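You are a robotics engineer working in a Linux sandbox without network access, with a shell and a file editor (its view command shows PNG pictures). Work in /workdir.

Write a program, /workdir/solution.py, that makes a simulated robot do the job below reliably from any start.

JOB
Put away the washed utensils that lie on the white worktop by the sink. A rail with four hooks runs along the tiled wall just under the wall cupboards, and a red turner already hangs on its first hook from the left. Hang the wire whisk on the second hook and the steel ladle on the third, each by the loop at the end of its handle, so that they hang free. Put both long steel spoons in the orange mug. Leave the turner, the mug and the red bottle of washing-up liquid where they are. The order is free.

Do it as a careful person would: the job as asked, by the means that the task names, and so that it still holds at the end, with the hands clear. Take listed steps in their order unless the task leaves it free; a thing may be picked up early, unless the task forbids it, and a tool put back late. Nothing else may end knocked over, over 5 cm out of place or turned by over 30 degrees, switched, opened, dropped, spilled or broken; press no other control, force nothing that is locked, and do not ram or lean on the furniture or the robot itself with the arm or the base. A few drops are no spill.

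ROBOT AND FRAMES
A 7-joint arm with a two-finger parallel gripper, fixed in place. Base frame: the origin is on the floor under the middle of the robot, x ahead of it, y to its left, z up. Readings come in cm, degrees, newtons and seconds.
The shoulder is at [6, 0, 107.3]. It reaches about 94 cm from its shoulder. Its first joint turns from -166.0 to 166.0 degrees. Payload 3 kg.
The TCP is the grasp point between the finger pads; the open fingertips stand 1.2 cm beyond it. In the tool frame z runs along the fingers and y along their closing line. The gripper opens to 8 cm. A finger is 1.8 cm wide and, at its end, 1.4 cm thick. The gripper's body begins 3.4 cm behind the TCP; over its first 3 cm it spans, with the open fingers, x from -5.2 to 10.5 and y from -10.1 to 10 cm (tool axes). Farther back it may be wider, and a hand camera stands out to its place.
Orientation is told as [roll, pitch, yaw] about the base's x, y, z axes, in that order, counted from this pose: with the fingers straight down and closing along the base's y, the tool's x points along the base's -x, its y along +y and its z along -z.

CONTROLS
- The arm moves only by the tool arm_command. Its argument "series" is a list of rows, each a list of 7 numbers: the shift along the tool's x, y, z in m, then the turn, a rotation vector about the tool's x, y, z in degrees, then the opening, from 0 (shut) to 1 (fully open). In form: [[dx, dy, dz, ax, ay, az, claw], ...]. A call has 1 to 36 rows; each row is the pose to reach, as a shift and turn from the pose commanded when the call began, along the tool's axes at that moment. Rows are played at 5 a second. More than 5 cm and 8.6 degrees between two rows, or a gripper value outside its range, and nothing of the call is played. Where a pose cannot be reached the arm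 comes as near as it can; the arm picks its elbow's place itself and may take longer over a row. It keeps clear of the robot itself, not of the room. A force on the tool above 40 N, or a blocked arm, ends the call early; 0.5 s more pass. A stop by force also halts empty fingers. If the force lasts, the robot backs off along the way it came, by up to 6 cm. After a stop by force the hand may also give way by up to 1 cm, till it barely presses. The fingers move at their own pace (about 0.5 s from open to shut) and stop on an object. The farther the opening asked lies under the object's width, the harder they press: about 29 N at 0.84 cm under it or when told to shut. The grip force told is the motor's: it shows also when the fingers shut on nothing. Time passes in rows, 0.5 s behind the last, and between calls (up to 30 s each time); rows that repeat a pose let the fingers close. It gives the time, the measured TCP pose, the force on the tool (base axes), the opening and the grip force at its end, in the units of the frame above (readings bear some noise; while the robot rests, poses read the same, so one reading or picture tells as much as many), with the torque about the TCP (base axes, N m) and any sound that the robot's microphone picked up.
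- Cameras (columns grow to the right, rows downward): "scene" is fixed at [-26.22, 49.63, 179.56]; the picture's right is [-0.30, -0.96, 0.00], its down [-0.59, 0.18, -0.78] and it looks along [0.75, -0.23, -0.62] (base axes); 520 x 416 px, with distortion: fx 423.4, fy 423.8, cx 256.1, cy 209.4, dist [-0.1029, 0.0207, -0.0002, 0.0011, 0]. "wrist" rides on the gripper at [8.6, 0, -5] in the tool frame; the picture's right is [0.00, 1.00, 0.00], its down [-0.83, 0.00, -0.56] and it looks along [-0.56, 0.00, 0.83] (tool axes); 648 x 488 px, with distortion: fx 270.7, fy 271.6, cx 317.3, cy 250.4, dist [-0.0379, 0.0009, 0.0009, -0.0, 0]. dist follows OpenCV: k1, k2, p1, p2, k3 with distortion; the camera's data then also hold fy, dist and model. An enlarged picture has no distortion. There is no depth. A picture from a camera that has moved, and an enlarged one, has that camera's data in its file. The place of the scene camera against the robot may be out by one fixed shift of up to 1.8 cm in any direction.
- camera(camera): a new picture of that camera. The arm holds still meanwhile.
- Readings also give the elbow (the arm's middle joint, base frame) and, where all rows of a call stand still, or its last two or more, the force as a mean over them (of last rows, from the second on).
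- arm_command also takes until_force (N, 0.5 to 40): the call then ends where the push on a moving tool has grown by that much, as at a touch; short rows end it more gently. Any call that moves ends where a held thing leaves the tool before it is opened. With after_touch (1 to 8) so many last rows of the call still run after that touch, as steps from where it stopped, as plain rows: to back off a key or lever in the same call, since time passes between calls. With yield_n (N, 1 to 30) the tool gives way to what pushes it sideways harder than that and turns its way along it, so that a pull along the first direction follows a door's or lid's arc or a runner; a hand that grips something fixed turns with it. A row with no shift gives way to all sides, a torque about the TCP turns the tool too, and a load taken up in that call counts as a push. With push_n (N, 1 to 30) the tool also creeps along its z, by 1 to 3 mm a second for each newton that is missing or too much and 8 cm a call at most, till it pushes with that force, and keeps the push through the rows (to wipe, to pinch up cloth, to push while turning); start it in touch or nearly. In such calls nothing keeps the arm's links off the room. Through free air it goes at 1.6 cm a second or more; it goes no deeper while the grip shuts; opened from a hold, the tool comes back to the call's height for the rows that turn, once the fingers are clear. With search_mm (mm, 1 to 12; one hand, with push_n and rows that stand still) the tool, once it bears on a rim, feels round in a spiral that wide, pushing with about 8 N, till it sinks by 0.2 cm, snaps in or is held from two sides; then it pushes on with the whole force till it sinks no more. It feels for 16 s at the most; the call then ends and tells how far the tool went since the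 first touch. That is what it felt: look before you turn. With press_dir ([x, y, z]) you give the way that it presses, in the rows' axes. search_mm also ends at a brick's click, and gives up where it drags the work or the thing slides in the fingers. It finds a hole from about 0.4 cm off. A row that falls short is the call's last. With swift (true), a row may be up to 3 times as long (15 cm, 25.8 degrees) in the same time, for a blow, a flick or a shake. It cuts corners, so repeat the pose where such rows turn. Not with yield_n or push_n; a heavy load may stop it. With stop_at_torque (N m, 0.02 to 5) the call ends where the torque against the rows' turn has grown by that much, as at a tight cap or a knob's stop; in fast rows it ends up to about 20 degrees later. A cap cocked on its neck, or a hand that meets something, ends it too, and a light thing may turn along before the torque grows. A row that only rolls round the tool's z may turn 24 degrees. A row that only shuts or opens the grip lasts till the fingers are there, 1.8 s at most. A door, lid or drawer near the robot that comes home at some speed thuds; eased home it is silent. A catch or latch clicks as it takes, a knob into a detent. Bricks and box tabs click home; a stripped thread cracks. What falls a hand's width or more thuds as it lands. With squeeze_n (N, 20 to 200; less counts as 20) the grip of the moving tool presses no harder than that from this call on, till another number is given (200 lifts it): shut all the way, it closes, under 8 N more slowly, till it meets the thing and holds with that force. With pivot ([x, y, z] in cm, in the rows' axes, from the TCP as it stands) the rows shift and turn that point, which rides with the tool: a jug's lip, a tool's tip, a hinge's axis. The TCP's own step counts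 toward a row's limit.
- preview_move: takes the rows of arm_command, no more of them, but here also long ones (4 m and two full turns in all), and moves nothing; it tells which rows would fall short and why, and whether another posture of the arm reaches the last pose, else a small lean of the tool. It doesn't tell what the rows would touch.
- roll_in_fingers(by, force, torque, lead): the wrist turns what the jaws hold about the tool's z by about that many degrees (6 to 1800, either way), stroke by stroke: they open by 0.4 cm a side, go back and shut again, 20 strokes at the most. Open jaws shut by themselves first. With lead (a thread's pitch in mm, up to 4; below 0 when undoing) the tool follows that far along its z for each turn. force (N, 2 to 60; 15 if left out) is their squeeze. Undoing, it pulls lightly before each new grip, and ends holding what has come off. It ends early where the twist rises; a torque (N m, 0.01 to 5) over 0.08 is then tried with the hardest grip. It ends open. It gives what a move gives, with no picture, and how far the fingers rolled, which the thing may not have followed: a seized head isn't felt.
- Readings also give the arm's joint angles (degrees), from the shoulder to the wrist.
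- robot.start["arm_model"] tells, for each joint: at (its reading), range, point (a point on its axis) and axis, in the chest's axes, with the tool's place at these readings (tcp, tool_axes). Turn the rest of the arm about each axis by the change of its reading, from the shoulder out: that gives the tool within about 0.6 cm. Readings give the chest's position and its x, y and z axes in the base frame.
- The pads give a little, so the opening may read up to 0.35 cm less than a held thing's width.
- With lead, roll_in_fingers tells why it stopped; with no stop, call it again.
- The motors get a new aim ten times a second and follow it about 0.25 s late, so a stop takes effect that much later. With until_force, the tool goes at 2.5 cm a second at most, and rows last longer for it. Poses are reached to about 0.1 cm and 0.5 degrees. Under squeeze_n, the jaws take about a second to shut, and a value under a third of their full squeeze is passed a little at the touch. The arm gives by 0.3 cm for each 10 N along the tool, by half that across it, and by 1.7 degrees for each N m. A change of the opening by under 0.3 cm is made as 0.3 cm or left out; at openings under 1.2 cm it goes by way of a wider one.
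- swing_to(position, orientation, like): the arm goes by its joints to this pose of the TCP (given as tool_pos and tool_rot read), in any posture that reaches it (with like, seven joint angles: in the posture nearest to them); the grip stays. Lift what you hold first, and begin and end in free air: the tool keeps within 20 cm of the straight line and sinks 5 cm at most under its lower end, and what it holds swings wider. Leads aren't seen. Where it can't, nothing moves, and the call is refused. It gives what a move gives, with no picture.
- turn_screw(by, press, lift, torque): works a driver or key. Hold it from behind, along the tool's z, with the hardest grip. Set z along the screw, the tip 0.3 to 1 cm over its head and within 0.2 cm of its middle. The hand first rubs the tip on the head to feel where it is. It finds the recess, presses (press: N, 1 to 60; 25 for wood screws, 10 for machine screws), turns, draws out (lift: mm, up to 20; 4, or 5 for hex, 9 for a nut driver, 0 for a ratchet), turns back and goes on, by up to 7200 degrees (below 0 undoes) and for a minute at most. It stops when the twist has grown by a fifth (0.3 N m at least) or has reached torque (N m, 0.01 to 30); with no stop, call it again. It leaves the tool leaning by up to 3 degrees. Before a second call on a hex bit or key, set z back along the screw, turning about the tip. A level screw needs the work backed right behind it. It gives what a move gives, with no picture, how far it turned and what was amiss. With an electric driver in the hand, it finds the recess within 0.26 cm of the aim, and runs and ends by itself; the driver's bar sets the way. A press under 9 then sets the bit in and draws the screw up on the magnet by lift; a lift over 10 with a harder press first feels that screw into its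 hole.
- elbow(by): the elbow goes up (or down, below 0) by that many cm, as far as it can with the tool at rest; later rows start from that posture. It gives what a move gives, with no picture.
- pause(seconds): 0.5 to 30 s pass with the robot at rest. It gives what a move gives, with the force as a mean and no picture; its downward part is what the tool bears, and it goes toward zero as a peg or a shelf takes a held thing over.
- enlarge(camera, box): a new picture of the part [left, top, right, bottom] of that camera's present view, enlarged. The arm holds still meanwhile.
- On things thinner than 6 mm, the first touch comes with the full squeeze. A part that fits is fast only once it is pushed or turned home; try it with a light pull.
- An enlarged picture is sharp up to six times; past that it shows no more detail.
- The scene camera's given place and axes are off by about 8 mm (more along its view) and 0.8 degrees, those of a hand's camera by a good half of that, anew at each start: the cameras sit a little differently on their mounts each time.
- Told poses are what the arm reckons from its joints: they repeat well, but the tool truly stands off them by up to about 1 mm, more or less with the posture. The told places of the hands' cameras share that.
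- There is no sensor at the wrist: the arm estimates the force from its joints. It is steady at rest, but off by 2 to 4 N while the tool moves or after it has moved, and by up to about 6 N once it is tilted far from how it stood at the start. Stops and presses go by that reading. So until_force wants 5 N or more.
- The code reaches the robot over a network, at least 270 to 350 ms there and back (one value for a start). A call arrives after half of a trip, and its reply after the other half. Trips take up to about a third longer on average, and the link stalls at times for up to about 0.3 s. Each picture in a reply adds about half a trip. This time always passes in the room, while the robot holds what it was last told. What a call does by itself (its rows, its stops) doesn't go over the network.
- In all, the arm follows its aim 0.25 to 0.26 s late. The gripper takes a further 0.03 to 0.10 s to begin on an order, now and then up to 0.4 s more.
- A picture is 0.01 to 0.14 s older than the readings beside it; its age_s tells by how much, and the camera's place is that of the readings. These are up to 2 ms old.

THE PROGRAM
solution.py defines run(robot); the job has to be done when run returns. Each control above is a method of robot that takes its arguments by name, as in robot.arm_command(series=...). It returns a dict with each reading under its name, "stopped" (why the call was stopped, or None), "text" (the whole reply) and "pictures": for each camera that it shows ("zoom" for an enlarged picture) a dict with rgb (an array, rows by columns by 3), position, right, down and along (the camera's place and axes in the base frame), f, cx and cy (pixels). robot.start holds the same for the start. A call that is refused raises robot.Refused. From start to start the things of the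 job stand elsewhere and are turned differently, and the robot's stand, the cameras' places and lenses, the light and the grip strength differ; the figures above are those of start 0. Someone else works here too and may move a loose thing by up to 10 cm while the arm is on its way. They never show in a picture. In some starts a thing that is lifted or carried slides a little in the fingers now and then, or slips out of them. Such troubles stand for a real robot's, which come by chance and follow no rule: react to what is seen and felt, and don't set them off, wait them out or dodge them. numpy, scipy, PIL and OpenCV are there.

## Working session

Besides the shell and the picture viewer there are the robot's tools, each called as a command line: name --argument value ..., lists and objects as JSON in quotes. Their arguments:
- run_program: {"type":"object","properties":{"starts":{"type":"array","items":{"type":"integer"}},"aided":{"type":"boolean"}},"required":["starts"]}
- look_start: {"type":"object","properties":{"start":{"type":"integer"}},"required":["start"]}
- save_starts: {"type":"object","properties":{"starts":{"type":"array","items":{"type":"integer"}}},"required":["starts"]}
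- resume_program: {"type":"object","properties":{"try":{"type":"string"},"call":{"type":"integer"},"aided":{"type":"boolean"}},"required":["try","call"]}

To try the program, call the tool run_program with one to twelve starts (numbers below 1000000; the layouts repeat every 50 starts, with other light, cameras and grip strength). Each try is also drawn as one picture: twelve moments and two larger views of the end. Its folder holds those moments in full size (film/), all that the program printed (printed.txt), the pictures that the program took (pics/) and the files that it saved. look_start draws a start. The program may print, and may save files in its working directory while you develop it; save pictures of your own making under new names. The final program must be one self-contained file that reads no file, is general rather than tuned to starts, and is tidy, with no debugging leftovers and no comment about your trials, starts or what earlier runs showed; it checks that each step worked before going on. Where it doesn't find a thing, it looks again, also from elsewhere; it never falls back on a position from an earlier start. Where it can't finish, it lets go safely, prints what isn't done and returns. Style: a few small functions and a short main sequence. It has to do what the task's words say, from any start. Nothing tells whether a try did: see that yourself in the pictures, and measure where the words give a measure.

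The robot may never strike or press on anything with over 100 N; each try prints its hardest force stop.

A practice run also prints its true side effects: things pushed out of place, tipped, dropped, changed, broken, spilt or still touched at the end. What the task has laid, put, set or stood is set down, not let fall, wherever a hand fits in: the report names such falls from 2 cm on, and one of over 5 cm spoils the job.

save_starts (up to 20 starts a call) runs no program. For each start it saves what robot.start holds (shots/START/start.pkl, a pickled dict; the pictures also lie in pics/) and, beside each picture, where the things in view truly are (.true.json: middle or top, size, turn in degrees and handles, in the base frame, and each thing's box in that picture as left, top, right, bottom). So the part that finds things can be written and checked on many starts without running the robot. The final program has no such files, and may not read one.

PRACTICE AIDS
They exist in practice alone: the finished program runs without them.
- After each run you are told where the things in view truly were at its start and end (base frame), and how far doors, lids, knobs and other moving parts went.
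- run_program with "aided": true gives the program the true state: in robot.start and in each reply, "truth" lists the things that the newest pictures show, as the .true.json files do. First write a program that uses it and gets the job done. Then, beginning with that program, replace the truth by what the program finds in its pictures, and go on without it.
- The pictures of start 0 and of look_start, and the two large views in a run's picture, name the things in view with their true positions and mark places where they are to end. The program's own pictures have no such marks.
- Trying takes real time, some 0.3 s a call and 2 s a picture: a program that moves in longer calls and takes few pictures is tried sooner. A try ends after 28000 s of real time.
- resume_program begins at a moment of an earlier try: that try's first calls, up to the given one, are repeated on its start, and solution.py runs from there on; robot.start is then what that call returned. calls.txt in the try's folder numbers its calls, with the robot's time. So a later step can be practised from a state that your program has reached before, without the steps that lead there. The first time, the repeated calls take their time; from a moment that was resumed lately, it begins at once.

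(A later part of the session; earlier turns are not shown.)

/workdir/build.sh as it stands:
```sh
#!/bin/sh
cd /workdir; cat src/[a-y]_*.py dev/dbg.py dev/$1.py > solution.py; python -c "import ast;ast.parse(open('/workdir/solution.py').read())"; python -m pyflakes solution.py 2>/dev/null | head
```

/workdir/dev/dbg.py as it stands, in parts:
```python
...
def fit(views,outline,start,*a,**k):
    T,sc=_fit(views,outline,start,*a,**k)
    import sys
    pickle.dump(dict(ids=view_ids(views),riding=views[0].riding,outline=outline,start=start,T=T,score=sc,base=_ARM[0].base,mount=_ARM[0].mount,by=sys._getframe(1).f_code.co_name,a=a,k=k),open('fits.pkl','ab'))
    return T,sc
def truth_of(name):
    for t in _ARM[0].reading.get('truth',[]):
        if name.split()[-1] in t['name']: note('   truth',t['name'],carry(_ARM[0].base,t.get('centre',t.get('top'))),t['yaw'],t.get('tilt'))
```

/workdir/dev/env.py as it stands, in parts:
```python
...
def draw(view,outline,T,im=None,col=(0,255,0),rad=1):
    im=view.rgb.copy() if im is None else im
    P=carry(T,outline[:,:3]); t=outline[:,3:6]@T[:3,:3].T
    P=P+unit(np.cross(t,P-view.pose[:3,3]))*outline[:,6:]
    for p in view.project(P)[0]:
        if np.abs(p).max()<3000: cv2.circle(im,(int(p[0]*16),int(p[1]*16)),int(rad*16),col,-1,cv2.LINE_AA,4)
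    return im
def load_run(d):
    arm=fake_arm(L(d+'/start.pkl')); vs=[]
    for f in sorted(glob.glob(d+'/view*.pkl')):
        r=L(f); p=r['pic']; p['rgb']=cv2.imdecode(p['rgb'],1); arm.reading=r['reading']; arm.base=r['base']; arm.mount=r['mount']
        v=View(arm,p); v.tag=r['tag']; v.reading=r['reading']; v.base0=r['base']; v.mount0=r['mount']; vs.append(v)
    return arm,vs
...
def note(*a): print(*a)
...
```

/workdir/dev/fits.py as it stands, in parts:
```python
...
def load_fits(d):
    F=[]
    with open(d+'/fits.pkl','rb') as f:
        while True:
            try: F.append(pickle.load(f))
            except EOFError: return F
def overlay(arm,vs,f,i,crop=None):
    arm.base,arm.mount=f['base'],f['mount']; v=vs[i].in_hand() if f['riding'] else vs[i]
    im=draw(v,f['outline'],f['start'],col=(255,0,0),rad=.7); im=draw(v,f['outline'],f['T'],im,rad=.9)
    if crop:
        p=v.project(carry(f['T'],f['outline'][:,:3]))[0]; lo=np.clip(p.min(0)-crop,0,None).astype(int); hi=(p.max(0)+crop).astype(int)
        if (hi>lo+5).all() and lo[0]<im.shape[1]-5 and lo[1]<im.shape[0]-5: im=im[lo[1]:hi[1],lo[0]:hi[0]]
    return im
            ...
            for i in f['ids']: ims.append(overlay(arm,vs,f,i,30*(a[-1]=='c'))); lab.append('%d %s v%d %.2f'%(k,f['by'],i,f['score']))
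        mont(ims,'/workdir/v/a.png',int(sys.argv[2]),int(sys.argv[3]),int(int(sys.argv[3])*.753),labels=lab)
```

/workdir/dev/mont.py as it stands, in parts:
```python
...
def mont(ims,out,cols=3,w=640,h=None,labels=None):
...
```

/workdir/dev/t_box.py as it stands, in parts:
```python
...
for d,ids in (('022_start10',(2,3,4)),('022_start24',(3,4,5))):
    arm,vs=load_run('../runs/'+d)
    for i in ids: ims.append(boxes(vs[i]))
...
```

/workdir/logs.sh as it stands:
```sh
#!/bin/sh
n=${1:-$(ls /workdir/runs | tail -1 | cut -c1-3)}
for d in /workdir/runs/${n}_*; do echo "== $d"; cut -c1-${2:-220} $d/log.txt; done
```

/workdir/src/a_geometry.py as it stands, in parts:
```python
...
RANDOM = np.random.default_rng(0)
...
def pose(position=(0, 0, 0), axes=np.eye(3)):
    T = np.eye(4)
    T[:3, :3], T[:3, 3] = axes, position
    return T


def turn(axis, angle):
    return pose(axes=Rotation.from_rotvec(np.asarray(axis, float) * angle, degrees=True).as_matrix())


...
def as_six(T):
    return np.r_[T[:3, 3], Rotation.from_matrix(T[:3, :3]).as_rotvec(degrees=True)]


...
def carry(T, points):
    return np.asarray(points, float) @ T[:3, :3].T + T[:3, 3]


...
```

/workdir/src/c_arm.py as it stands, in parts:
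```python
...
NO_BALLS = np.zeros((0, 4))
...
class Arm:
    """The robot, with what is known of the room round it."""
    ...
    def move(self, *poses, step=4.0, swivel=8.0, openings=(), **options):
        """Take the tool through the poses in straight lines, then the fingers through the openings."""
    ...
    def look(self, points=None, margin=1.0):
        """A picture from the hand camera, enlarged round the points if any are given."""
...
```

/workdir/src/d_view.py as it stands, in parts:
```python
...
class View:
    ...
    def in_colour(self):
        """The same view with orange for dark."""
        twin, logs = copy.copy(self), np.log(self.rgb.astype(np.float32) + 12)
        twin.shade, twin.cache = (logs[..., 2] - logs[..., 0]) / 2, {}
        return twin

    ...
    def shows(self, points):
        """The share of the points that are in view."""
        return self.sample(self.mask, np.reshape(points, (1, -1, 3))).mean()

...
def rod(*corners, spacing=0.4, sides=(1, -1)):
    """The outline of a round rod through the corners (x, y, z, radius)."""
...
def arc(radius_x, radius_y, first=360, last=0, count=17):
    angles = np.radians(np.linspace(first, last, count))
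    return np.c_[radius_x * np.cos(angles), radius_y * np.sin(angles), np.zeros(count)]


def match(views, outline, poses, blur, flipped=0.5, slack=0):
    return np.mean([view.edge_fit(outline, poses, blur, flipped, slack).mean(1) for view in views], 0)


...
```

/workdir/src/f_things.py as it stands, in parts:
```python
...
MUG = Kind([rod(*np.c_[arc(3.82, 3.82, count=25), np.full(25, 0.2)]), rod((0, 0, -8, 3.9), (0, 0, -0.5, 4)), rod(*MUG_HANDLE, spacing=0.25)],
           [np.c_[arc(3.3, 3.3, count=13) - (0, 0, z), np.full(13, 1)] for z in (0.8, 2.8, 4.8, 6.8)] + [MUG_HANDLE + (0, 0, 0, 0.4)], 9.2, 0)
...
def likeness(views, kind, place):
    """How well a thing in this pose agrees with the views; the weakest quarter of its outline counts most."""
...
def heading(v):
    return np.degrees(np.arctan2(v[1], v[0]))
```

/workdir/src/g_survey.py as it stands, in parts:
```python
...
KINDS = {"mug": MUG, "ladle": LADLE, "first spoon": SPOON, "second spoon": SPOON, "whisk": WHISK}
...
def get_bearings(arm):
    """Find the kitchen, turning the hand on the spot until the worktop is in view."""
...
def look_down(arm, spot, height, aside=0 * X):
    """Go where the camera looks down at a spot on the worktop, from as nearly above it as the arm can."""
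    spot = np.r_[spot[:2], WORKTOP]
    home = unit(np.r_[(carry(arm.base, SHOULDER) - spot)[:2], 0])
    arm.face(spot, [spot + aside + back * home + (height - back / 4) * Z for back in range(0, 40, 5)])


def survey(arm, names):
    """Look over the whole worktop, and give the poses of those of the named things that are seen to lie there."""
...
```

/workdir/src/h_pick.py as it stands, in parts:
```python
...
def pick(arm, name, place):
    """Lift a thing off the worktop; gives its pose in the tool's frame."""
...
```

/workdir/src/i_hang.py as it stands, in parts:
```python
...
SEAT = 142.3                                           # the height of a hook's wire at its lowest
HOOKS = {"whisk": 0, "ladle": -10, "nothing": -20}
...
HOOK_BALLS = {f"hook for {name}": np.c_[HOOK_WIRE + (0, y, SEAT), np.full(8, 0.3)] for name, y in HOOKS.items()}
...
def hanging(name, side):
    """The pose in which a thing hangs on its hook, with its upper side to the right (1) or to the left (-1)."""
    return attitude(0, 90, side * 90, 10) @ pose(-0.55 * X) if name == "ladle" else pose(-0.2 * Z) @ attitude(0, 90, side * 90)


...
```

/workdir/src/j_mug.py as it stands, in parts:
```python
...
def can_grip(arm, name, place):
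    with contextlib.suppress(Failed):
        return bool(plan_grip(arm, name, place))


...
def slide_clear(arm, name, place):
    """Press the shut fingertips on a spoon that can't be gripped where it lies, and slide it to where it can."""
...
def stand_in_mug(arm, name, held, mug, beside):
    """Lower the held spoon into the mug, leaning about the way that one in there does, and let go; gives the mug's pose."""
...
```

```bash
cd /workdir && cat > dev/ex11.py <<'E'
def run(robot):
    import traceback
    arm=Arm(robot); get_bearings(arm); arm.clutter.update(HOOK_BALLS); places=survey(arm,KINDS)
    todo=['first spoon','second spoon']; beside=None
    for attempt in range(4):
        if not todo: break
        try:
            free=[n for n in todo if can_grip(arm,n,places[n])]; name=(free or todo)[0]
            if not free: places[name]=slide_clear(arm,name,places[name])
            held=pick(arm,name,places[name])
        except Failed as e:
            note('FAILED',e); arm.move(openings=[3]*2); arm.load=NO_BALLS; arm.move(pose(10*Z)@arm.aim,openings=[8]); places.update(survey(arm,['mug']+todo)); continue
        try: places['mug']=stand_in_mug(arm,name,held,places['mug'],beside)
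        except Failed: note(traceback.format_exc()); return
        todo.remove(name); b=arm.clutter[name]; beside=turn(Z,heading(b[0,:3]-b[15,:3]))
        arm.move(openings=[8]); arm.look()
        look_down(arm,places['mug'][:3,3],34); arm.look(); arm.look(places['mug'][:3,3],12); note('mug',as_six(places['mug'])); truth_of('spoon'); truth_of('mug')
E
./build.sh ex11
```

```text
(no output)
```

run_program --starts '[9,4,13]' --aided true

```text
start 9: the program ran to its end; ended at 194 s after 99 calls; force stops 0; side effects: none; picture: runs/025_start9/film.png
truly, at the start (base frame, cm): long spoon middle [38.6, 4.6, 91.2], turned 50.0 degrees; mug middle [54.3, -7.5, 95.6], turned -168.0 degrees; whisk middle [30.6, 47.6, 93.7], turned 58.0 degrees; second utensil rail hook top [39.9, 75.3, 142.5], turned -45.0 degrees; ladle middle [30.1, 25.0, 95.4], turned -120.0 degrees; third utensil rail hook top [47.0, 68.2, 142.5], turned -45.0 degrees; long spoon middle [54.1, 20.3, 91.2], turned 41.0 degrees; purifier temperature dial middle [66.4, -3.6, 122.5], turned to -0.0 degrees (shut 0.0, open 120.0)
truly, at the end (base frame, cm): long spoon middle [59.3, -8.2, 99.8], turned 68.0 degrees; mug middle [54.3, -7.5, 95.6], turned -168.0 degrees; whisk middle [30.6, 47.6, 93.7], turned 58.0 degrees; second utensil rail hook top [39.9, 75.3, 142.5], turned -45.0 degrees; ladle middle [30.1, 25.0, 95.4], turned -120.0 degrees; third utensil rail hook top [47.0, 68.2, 142.5], turned -45.0 degrees; long spoon middle [59.2, -7.9, 100.7], turned 69.0 degrees; purifier temperature dial middle [66.4, -3.6, 122.5], turned to -0.0 degrees (shut 0.0, open 120.0); hot water unlock key middle [72.6, -8.7, 119.0], slid to -0.0 (shut 0.0, open 0.2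); purifier full cup key middle [72.6, -8.7, 122.0], slid to -0.0 (shut 0.0, open 0.2); purifier half cup key middle [72.6, -8.7, 125.0], slid to -0.0 (shut 0.0, open 0.2); food waste dryer stop key middle [63.9, 16.5, 98.0], slid to -0.0 (shut 0.0, open 0.2); food waste dryer start key middle [60.3, 20.1, 98.0], slid to -0.0 (shut 0.0, open 0.2); waste dryer lid middle [69.8, 26.0, 113.8], turned to -0.0 degrees (shut 0.0, open 95.0); food waste dryer middle [70.0, 26.2, 101.0], turned -45.0 degrees
truly, parts that move: purifier temperature dial turns from 0 (shut) to 120 (open) degrees: -0 at the start, -0 to -0 on the way, -0 at the end; purifier half cup key slides from 0 (shut) to 2 (open) mm: -0 at the start, -0 to -0 on the way, -0 at the end; purifier full cup key slides from 0 (shut) to 2 (open) mm: -0 at the start, -0 to -0 on the way, -0 at the end; hot water unlock key slides from 0 (shut) to 2 (open) mm: -0 at the start, -0 to -0 on the way, -0 at the end; food waste dryer start key slides from 0 (shut) to 2 (open) mm: -0 at the start, -0 to -0 on the way, -0 at the end; food waste dryer stop key slides from 0 (shut) to 2 (open) mm: -0 at the start, -0 to -0 on the way, -0 at the end; waste dryer lid turns from 0 (shut) to 95 (open) degrees: -0 at the start, -0 to -0 on the way, -0 at the end; tap spout turns from 0 (shut) to 60 (open) degrees: 0 at the start, 0 to 0 on the way, 0 at the end

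start 4: the program ran to its end; ended at 192 s after 95 calls; force stops 0; side effects: none; picture: runs/025_start4/film.png
truly, at the start (base frame, cm): long spoon middle [55.7, 14.8, 91.2], turned -134.0 degrees; mug middle [76.3, 4.7, 95.6], turned -150.0 degrees; whisk middle [37.5, 40.3, 93.7], turned -135.0 degrees; second utensil rail hook top [54.1, 75.3, 142.5], turned -45.0 degrees; ladle middle [45.3, 32.5, 95.4], turned -135.0 degrees; third utensil rail hook top [61.2, 68.2, 142.5], turned -45.0 degrees; long spoon middle [53.4, 20.2, 91.2], turned -135.0 degrees
truly, at the end (base frame, cm): long spoon middle [76.2, 3.4, 100.0], turned -26.0 degrees; mug middle [76.3, 4.7, 95.6], turned -150.0 degrees; whisk middle [37.5, 40.3, 93.7], turned -135.0 degrees; second utensil rail hook top [54.1, 75.3, 142.5], turned -45.0 degrees; ladle middle [45.3, 32.5, 95.4], turned -135.0 degrees; third utensil rail hook top [61.2, 68.2, 142.5], turned -45.0 degrees; long spoon middle [76.3, 2.5, 100.1], turned -27.0 degrees; waste dryer lid middle [84.0, 26.0, 113.8], turned to -0.0 degrees (shut 0.0, open 95.0); food waste dryer stop key middle [78.0, 16.5, 98.0], slid to -0.0 (shut 0.0, open 0.2); food waste dryer start key middle [74.5, 20.0, 98.0], slid to -0.0 (shut 0.0, open 0.2); food waste dryer middle [84.1, 26.2, 101.0], turned -45.0 degrees; food waste dryer plug middle [99.1, 36.8, 107.0], turned -45.0 degrees; washing-up liquid middle [78.5, 46.0, 102.2], turned -45.0 degrees
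truly, parts that move: waste dryer lid turns from 0 (shut) to 95 (open) degrees: -0 at the start, -0 to -0 on the way, -0 at the end; food waste dryer start key slides from 0 (shut) to 2 (open) mm: -0 at the start, -0 to -0 on the way, -0 at the end; purifier temperature dial turns from 0 (shut) to 120 (open) degrees: -0 at the start, -0 to -0 on the way, -0 at the end; food waste dryer stop key slides from 0 (shut) to 2 (open) mm: -0 at the start, -0 to -0 on the way, -0 at the end; purifier full cup key slides from 0 (shut) to 2 (open) mm: -0 at the start, -0 to -0 on the way, -0 at the end; hot water unlock key slides from 0 (shut) to 2 (open) mm: -0 at the start, -0 to -0 on the way, -0 at the end

start 13: the program ran to its end; ended at 224 s after 114 calls; force stops 0; side effects: none; picture: runs/025_start13/film.png
truly, at the start (base frame, cm): long spoon middle [61.4, -0.1, 91.2], turned 135.0 degrees; mug middle [65.9, -12.5, 95.6], turned -128.0 degrees; whisk middle [37.5, 33.2, 93.7], turned -135.0 degrees; second utensil rail hook top [54.1, 68.2, 142.5], turned -45.0 degrees; ladle middle [45.3, 25.5, 95.4], turned -135.0 degrees; third utensil rail hook top [61.2, 61.2, 142.5], turned -45.0 degrees; long spoon middle [57.9, 6.3, 91.2], turned 132.0 degrees
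truly, at the end (base frame, cm): long spoon middle [70.0, -12.7, 99.8], turned 56.0 degrees; mug middle [65.9, -12.5, 95.6], turned -127.0 degrees; whisk middle [37.5, 33.2, 93.7], turned -135.0 degrees; second utensil rail hook top [54.1, 68.2, 142.5], turned -45.0 degrees; ladle middle [45.3, 25.5, 95.4], turned -135.0 degrees; third utensil rail hook top [61.2, 61.2, 142.5], turned -45.0 degrees; long spoon middle [69.7, -12.5, 100.7], turned 56.0 degrees; purifier temperature dial middle [80.5, -10.7, 122.5], turned to -0.0 degrees (shut 0.0, open 120.0); hot water unlock key middle [86.7, -15.8, 119.0], slid to -0.0 (shut 0.0, open 0.2); purifier full cup key middle [86.7, -15.8, 122.0], slid to -0.0 (shut 0.0, open 0.2); purifier half cup key middle [86.7, -15.8, 125.0], slid to -0.0 (shut 0.0, open 0.2); food waste dryer stop key middle [78.0, 9.4, 98.0], slid to -0.0 (shut 0.0, open 0.2); food waste dryer start key middle [74.5, 13.0, 98.0], slid to -0.0 (shut 0.0, open 0.2); waste dryer lid middle [84.0, 18.9, 113.8], turned to -0.0 degrees (shut 0.0, open 95.0); food waste dryer middle [84.1, 19.1, 101.0], turned -45.0 degrees
truly, parts that move: tap spout turns from 0 (shut) to 60 (open) degrees: 0 at the start, 0 to 0 on the way, 0 at the end; purifier temperature dial turns from 0 (shut) to 120 (open) degrees: -0 at the start, -0 to -0 on the way, -0 at the end; waste dryer lid turns from 0 (shut) to 95 (open) degrees: -0 at the start, -0 to -0 on the way, -0 at the end; food waste dryer start key slides from 0 (shut) to 2 (open) mm: -0 at the start, -0 to -0 on the way, -0 at the end; food waste dryer stop key slides from 0 (shut) to 2 (open) mm: -0 at the start, -0 to -0 on the way, -0 at the end; purifier half cup key slides from 0 (shut) to 2 (open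) mm: -0 at the start, -0 to -0 on the way, -0 at the end; purifier full cup key slides from 0 (shut) to 2 (open) mm: -0 at the start, -0 to -0 on the way, -0 at the end; hot water unlock key slides from 0 (shut) to 2 (open) mm: -0 at the start, -0 to -0 on the way, -0 at the end
```

```bash
cd /workdir && ./logs.sh | grep -v "planned"
```

```text
== /workdir/runs/025_start13
[25/60] slide first spoon [-2.3   1.93  0.  ] [ -9.     0.     0.98 127.28 127.28   0.  ] 0
[63/99] close first spoon 1.01 [-0.17  0.16 -0.   -0.01 -0.    0.28] 6
[72/112] slid [0.0, -1.1, 4.0] None
[83/127] close first spoon 0.77 [-0.24  0.11 -0.01  0.01 -0.   -0.3 ] 7
[86/130] close first spoon 0.91 [ 0.23 -0.14  0.    0.   -0.   -0.17] 8
[90/134] down [-0.04  0.02  0.01 -0.01 -0.14  0.02] [-2.1, -0.7, 2.9] None
[92/137] grip 0.74 40.30
[95/143] held first spoon 1.16 [ 0.11  0.08  0.    0.   -0.   -0.22] 0.74 9
[95/144] mug plan (285, 24, 0) 2 [  26.73  -27.58  -25.95  139.56  -45.36   42.54 -120.88]
[127/198] held first spoon 1.35 [-0.05 -0.13 -0.   -0.   -0.   -0.05] 0.74 10
[127/200] close mug 0.55 [ 0.16  0.15  0.    0.   -0.   -2.25] 11
[137/213] lowered -0.06 [-0.4, 0.0, -1.6] None 0.74
[152/232] mug [ -47.23  -65.22  100.2    -0.     -0.   -174.05]
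[152/232]    truth long spoon [-46.35 -68.19  99.7 ] 59.00 53
[152/232]    truth long spoon [-41.46 -46.31  91.2 ] 132.00 1
[152/232]    truth mug [-48.99 -65.31  95.6 ] -127.00 0
[152/233] slide second spoon [-5.64  2.05  0.  ] [-12.     0.     0.98 180.     0.     0.  ] 0
[160/241] close second spoon 0.91 [-0.35  0.11 -0.01 -0.   -0.    0.05] 15
[172/258] slid [0.8, -0.1, 8.4] None
[177/266] close second spoon 0.88 [-0.24  0.22 -0.01 -0.   -0.    0.18] 16
[180/270] close second spoon 0.83 [ 0.25 -0.15  0.01  0.01  0.   -0.25] 17
[184/275] down [-0.01 -0.01 -0.03  0.   -0.3   0.01] [0.4, -0.9, -0.3] None
[186/278] grip 0.74 39.70
[189/284] held second spoon 1.12 [ 0.    0.07  0.    0.   -0.   -0.13] 0.74 18
[189/285] mug plan (285, 24, 0) 0 [  16.27  -26.04  -17.35  140.39  -39.31   39.09 -125.64]
[197/300] held second spoon 1.31 [ 0.01 -0.12 -0.    0.   -0.    0.09] 0.74 19
[197/302] close mug 0.52 [-0.08 -0.01  0.    0.   -0.    0.09] 20
[208/319] lowered -0.02 [-3.0, -0.7, -0.8] None 0.74
[223/342] mug [ -47.15  -65.2   100.2    -0.     -0.   -173.96]
[223/342]    truth long spoon [-46.21 -68.33  99.8 ] 56.00 54
[223/342]    truth long spoon [-46.28 -67.98 100.7 ] 56.00 54
[223/342]    truth mug [-48.99 -65.31  95.6 ] -127.00 0
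== /workdir/runs/025_start4
[45/73] close first spoon 0.87 [ 0.   -0.29  0.    0.    0.   -0.01] 5
[47/76] close first spoon 0.84 [ 0.05  0.14  0.    0.02  0.   -0.86] 6
[52/80] down [ 0.01 -0.01 -0.02 -0.1  -0.    0.07] [-1.5, -1.0, 0.4] None
[53/82] grip 0.80 32.80
[56/89] held first spoon 0.76 [ 0.04  0.07 -0.    0.    0.   -0.4 ] 0.80 7
[56/90] mug plan (195, 24, 90) 11 [   9.72   -1.93    5.79  115.93  -34.67   45.39 -114.37]
[83/139] held first spoon 0.75 [ 0.14 -0.18  0.    0.   -0.   -0.48] 0.80 8
[83/141] close mug 0.63 [ 0.02 -0.14  0.    0.   -0.    0.18] 9
[94/154] lowered 0.12 [0.7, -0.2, 0.3] None 0.80
[111/179] mug [-32.51 -65.86 100.2    0.     0.   163.44]
[111/179]    truth long spoon [-41.79 -43.55  91.2 ] -134.00 1
[111/179]    truth long spoon [-35.49 -66.58  99.7 ] -29.00 53
[111/179]    truth mug [-34.29 -65.23  95.6 ] -150.00 0
[124/193] close second spoon 0.82 [-0.06 -0.18 -0.   -0.01 -0.    0.64] 13
[127/196] close second spoon 0.85 [-0.53  0.08 -0.01  0.02 -0.   -0.92] 14
[131/200] down [ 0.02  0.01 -0.01 -0.11 -0.1  -0.26] [-0.5, -0.9, -0.8] None
[132/202] grip 0.74 33.10
[136/209] held second spoon 1.10 [ 0.09  0.   -0.   -0.    0.   -0.14] 0.74 15
[136/210] mug plan (180, 30, 90) 0 [  1.49   6.73  19.91 103.49 -39.64  60.61 -97.26]
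[165/266] held second spoon 1.02 [ 0.06 -0.17 -0.   -0.    0.   -0.13] 0.74 16
[165/268] close mug 0.53 [-0.02 -0.08  0.    0.   -0.    0.47] 17
[176/283] lowered 0.02 [1.9, 1.4, -1.0] None 0.74
[191/307] mug [-32.46 -65.78 100.2    0.     0.   163.92]
[191/307]    truth long spoon [-35.28 -66.08 100.  ] -26.00 56
[191/307]    truth long spoon [-35.84 -66.79 100.1 ] -27.00 58
[191/307]    truth mug [-34.29 -65.23  95.6 ] -150.00 0
== /workdir/runs/025_start9
[66/103] close second spoon 0.80 [-0.19 -0.18 -0.    0.01 -0.   -0.4 ] 6
[68/106] close second spoon 0.85 [-0.17  0.2  -0.   -0.01  0.    0.25] 7
[73/110] down [-0.01 -0.04 -0.02  0.   -0.1   0.02] [0.0, -0.8, 1.5] None
[74/113] grip 0.71 36.40
[78/120] held second spoon 0.70 [ 0.03  0.03  0.    0.   -0.   -0.13] 0.71 8
[78/121] mug plan (300, 24, 0) 1 [  26.98  -58.33  -26.7   158.59  -46.7    49.67 -136.84]
[83/129] held second spoon 0.92 [-0.01 -0.03 -0.   -0.    0.    0.37] 0.71 9
[83/131] close mug 0.47 [-0.18  0.32  0.    0.   -0.   -2.66] 10
[93/144] lowered -0.07 [0.4, 0.9, -2.1] None 0.71
[112/171] mug [-47.14 -70.08 100.2    0.     0.   145.56]
[112/171]    truth long spoon [-45.8  -72.56  99.7 ] 73.00 53
[112/171]    truth long spoon [-29.15 -48.89  91.2 ] 41.00 1
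[112/171]    truth mug [-48.69 -68.66  95.6 ] -168.00 0
[112/172] slide first spoon [-9.  0.  0.] [-17.91   0.     1.22 177.27   0.    31.26] 0
[120/181] close first spoon 0.89 [ 0.3   0.3   0.01 -0.03  0.    1.37] 14
[136/204] slid [1.9, 2.4, 9.8] None
[146/220] close first spoon 0.87 [-0.02 -0.19 -0.    0.01  0.   -0.51] 15
[148/223] close first spoon 0.78 [ 0.03  0.02  0.   -0.   -0.    0.08] 16
[153/227] down [ 0.01 -0.01 -0.02  0.2  -0.   -0.01] [1.7, -0.3, 0.8] None
[154/230] grip 0.78 36.00
[158/236] held first spoon 0.99 [-0.06  0.01  0.   -0.   -0.    0.32] 0.78 17
[158/237] mug plan (300, 24, 0) 0 [  26.42  -57.76  -26.96  158.36  -46.39   48.93 -137.79]
[163/245] held first spoon 1.09 [-0.07 -0.09 -0.   -0.   -0.    0.04] 0.78 18
[163/247] close mug 0.53 [-0.09 -0.08  0.    0.   -0.    2.03] 19
[173/261] lowered 0.03 [0.5, 1.4, -0.9] None 0.78
[192/290] mug [-47.02 -70.06 100.2    0.     0.   147.59]
[192/290]    truth long spoon [-45.66 -72.7   99.8 ] 68.00 54
[192/290]    truth long spoon [-45.51 -72.42 100.7 ] 69.00 53
[192/290]    truth mug [-48.69 -68.66  95.6 ] -168.00 0
```

```bash
cd /workdir/dev && cat > t_v.py <<'E'
from fits import *
# usage: cols width run:spec ...   spec = vN (view) or N (fit on view N, last one)
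ims=[];lab=[];cache={}
for a in sys.argv[3:]:
    r,specs=a.split(':'); d=glob.glob('../runs/'+r.replace('_','_start'))[0]
    if d not in cache: cache[d]=(*load_run(d),load_fits(d))
    arm,vs,F=cache[d]
    for sp in specs.split(','):
        if sp[0]=='v': ims.append(vs[int(sp[1:])].rgb); lab.append(r+' '+sp); continue
        i=int(sp.rstrip('c')); f=[f for f in F if i in f['ids']][-1]
        ims.append(overlay(arm,vs,f,i,30*(sp[-1]=='c'))); lab.append('%s %s v%d %.2f'%(r,f['by'],i,f['score']))
mont(ims,'/workdir/v/a.png',int(sys.argv[1]),int(sys.argv[2]),int(int(sys.argv[2])*.753),labels=lab)
E
python t_v.py 4 480 025_9:10,19,v20,v22 025_4:9,17,v18,v20 025_13:11,v13,v14,v23
```

```text
(no output)
```

View /workdir/v/a.png

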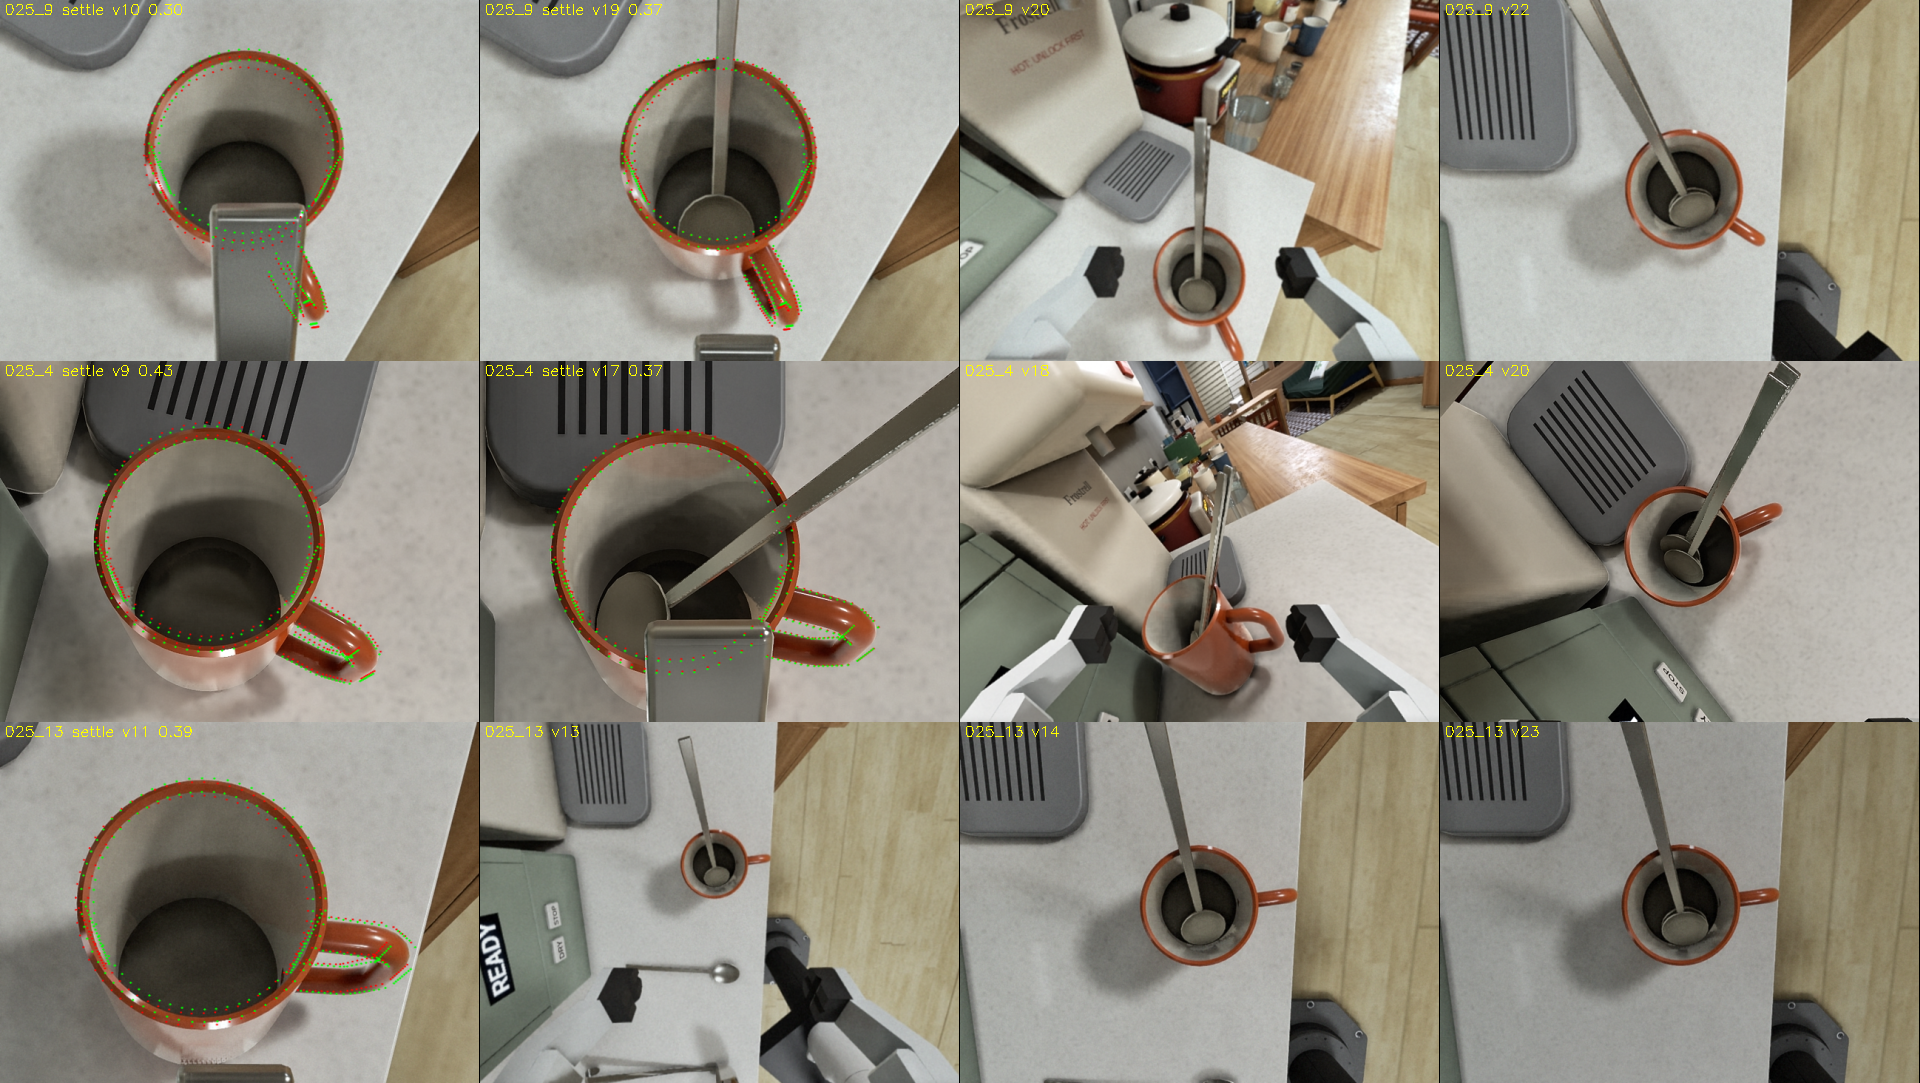

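```bash
cd /workdir/dev && cat > t_mug.py <<'E'
from fits import *
from scipy.optimize import minimize
for d,ids in (('025_start9',(19,20,22)),('025_start4',(9,17,20)),('025_start13',(11,12,14))):
    arm,vs=load_run('../runs/'+d); F=load_fits(d if 0 else '../runs/'+d); T=[f for f in F if ids[0] in f['ids']][-1]['T']@pose(-MUG.outline[:,:3].mean(0)*(1,1,0))
    V=[vs[i].in_colour() for i in ids]
    def sc(p,blur,slack=0):
        o=rod(*np.c_[arc(p[3],p[3],count=49),np.full(49,p[4])],spacing=.2)
        return -match(V,o,(pose(p[:3])@T)[None],blur,0,slack)[0]
    best=None
    for k in range(6):
        p=np.array([0,0,0.1,3.9,.2])+RANDOM.normal(0,.08,5)*(1,1,1,1,.2)
        for blur in (4,2.5,1.5): p=minimize(sc,p,args=(blur,),method='Nelder-Mead',options=dict(initial_simplex=p+np.r_[[np.zeros(5)],np.eye(5)*.05])).x
        if best is None or sc(p,1.5)<best[0]: best=(sc(p,1.5),p)
    print(d,best, [round(float(match([v],rod(*np.c_[arc(best[1][3],best[1][3],count=49),np.full(49,best[1][4])],spacing=.2),(pose(best[1][:3])@T)[None],1.1,.5,2)[0]),2) for v in V])
E
python t_mug.py
cat > t_hung.py <<'E'
from fits import *
ims=[];lab=[]
for d in ('022_start24','022_start10','022_start16'):
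    arm,vs=load_run('../runs/'+d)
    for i,v in enumerate(vs):
        if v.tag=='run' and v.focal[0]<400:
            arm.base,arm.mount=v.base0,v.mount0; im=v.rgb.copy(); out=''
            for name,side in (('whisk',1),('ladle',1),('ladle',-1)):
                k=KINDS[name]; T,sc=fit([v],k.outline,pose((0,HOOKS[name],SEAT))@hanging(name,side),(0.3,0.5,0.5,0,2,2),flipped=1,tries=2)
                sh=v.shows(carry(T,k.outline[:,:3])); out+=' %s%d %.2f/%.2f/%.2f'%(name[0],side,sc,likeness([v],k,T),sh); im=draw(v,k.outline,T,im,rad=.6)
            print(d,i,out); ims.append(im)
mont(ims,'/workdir/v/a.png',3,648)
E
python t_hung.py
```

```text
025_start9 (np.float32(-1.1697181), array([-0.13,  0.18,  0.2 ,  3.87,  0.17])) [1.1, 1.0, 1.09]
025_start4 (np.float32(-1.0871015), array([-0.07,  0.12,  0.06,  3.88,  0.19])) [1.11, 1.02, 0.91]
025_start13 (np.float32(-1.0203707), array([ 0.01,  0.14, -0.03,  3.91,  0.18])) [1.16, 0.9, 1.11]
022_start24 14  w1 0.10/0.07/1.00 l1 0.43/0.29/1.00 l-1 0.73/0.43/1.00
022_start24 30  w1 0.66/0.51/1.00 l1 0.38/0.42/1.00 l-1 0.72/0.59/1.00
022_start10 12  w1 0.15/0.08/1.00 l1 0.82/0.72/1.00 l-1 0.46/0.30/1.00
022_start10 28  w1 0.65/0.45/1.00 l1 0.71/0.61/1.00 l-1 0.19/0.14/1.00
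022_start16 12  w1 0.11/0.15/1.00 l1 0.77/0.71/1.00 l-1 0.28/0.24/1.00
022_start16 28  w1 0.74/0.55/1.00 l1 0.69/0.64/1.00 l-1 0.43/0.44/1.00
```

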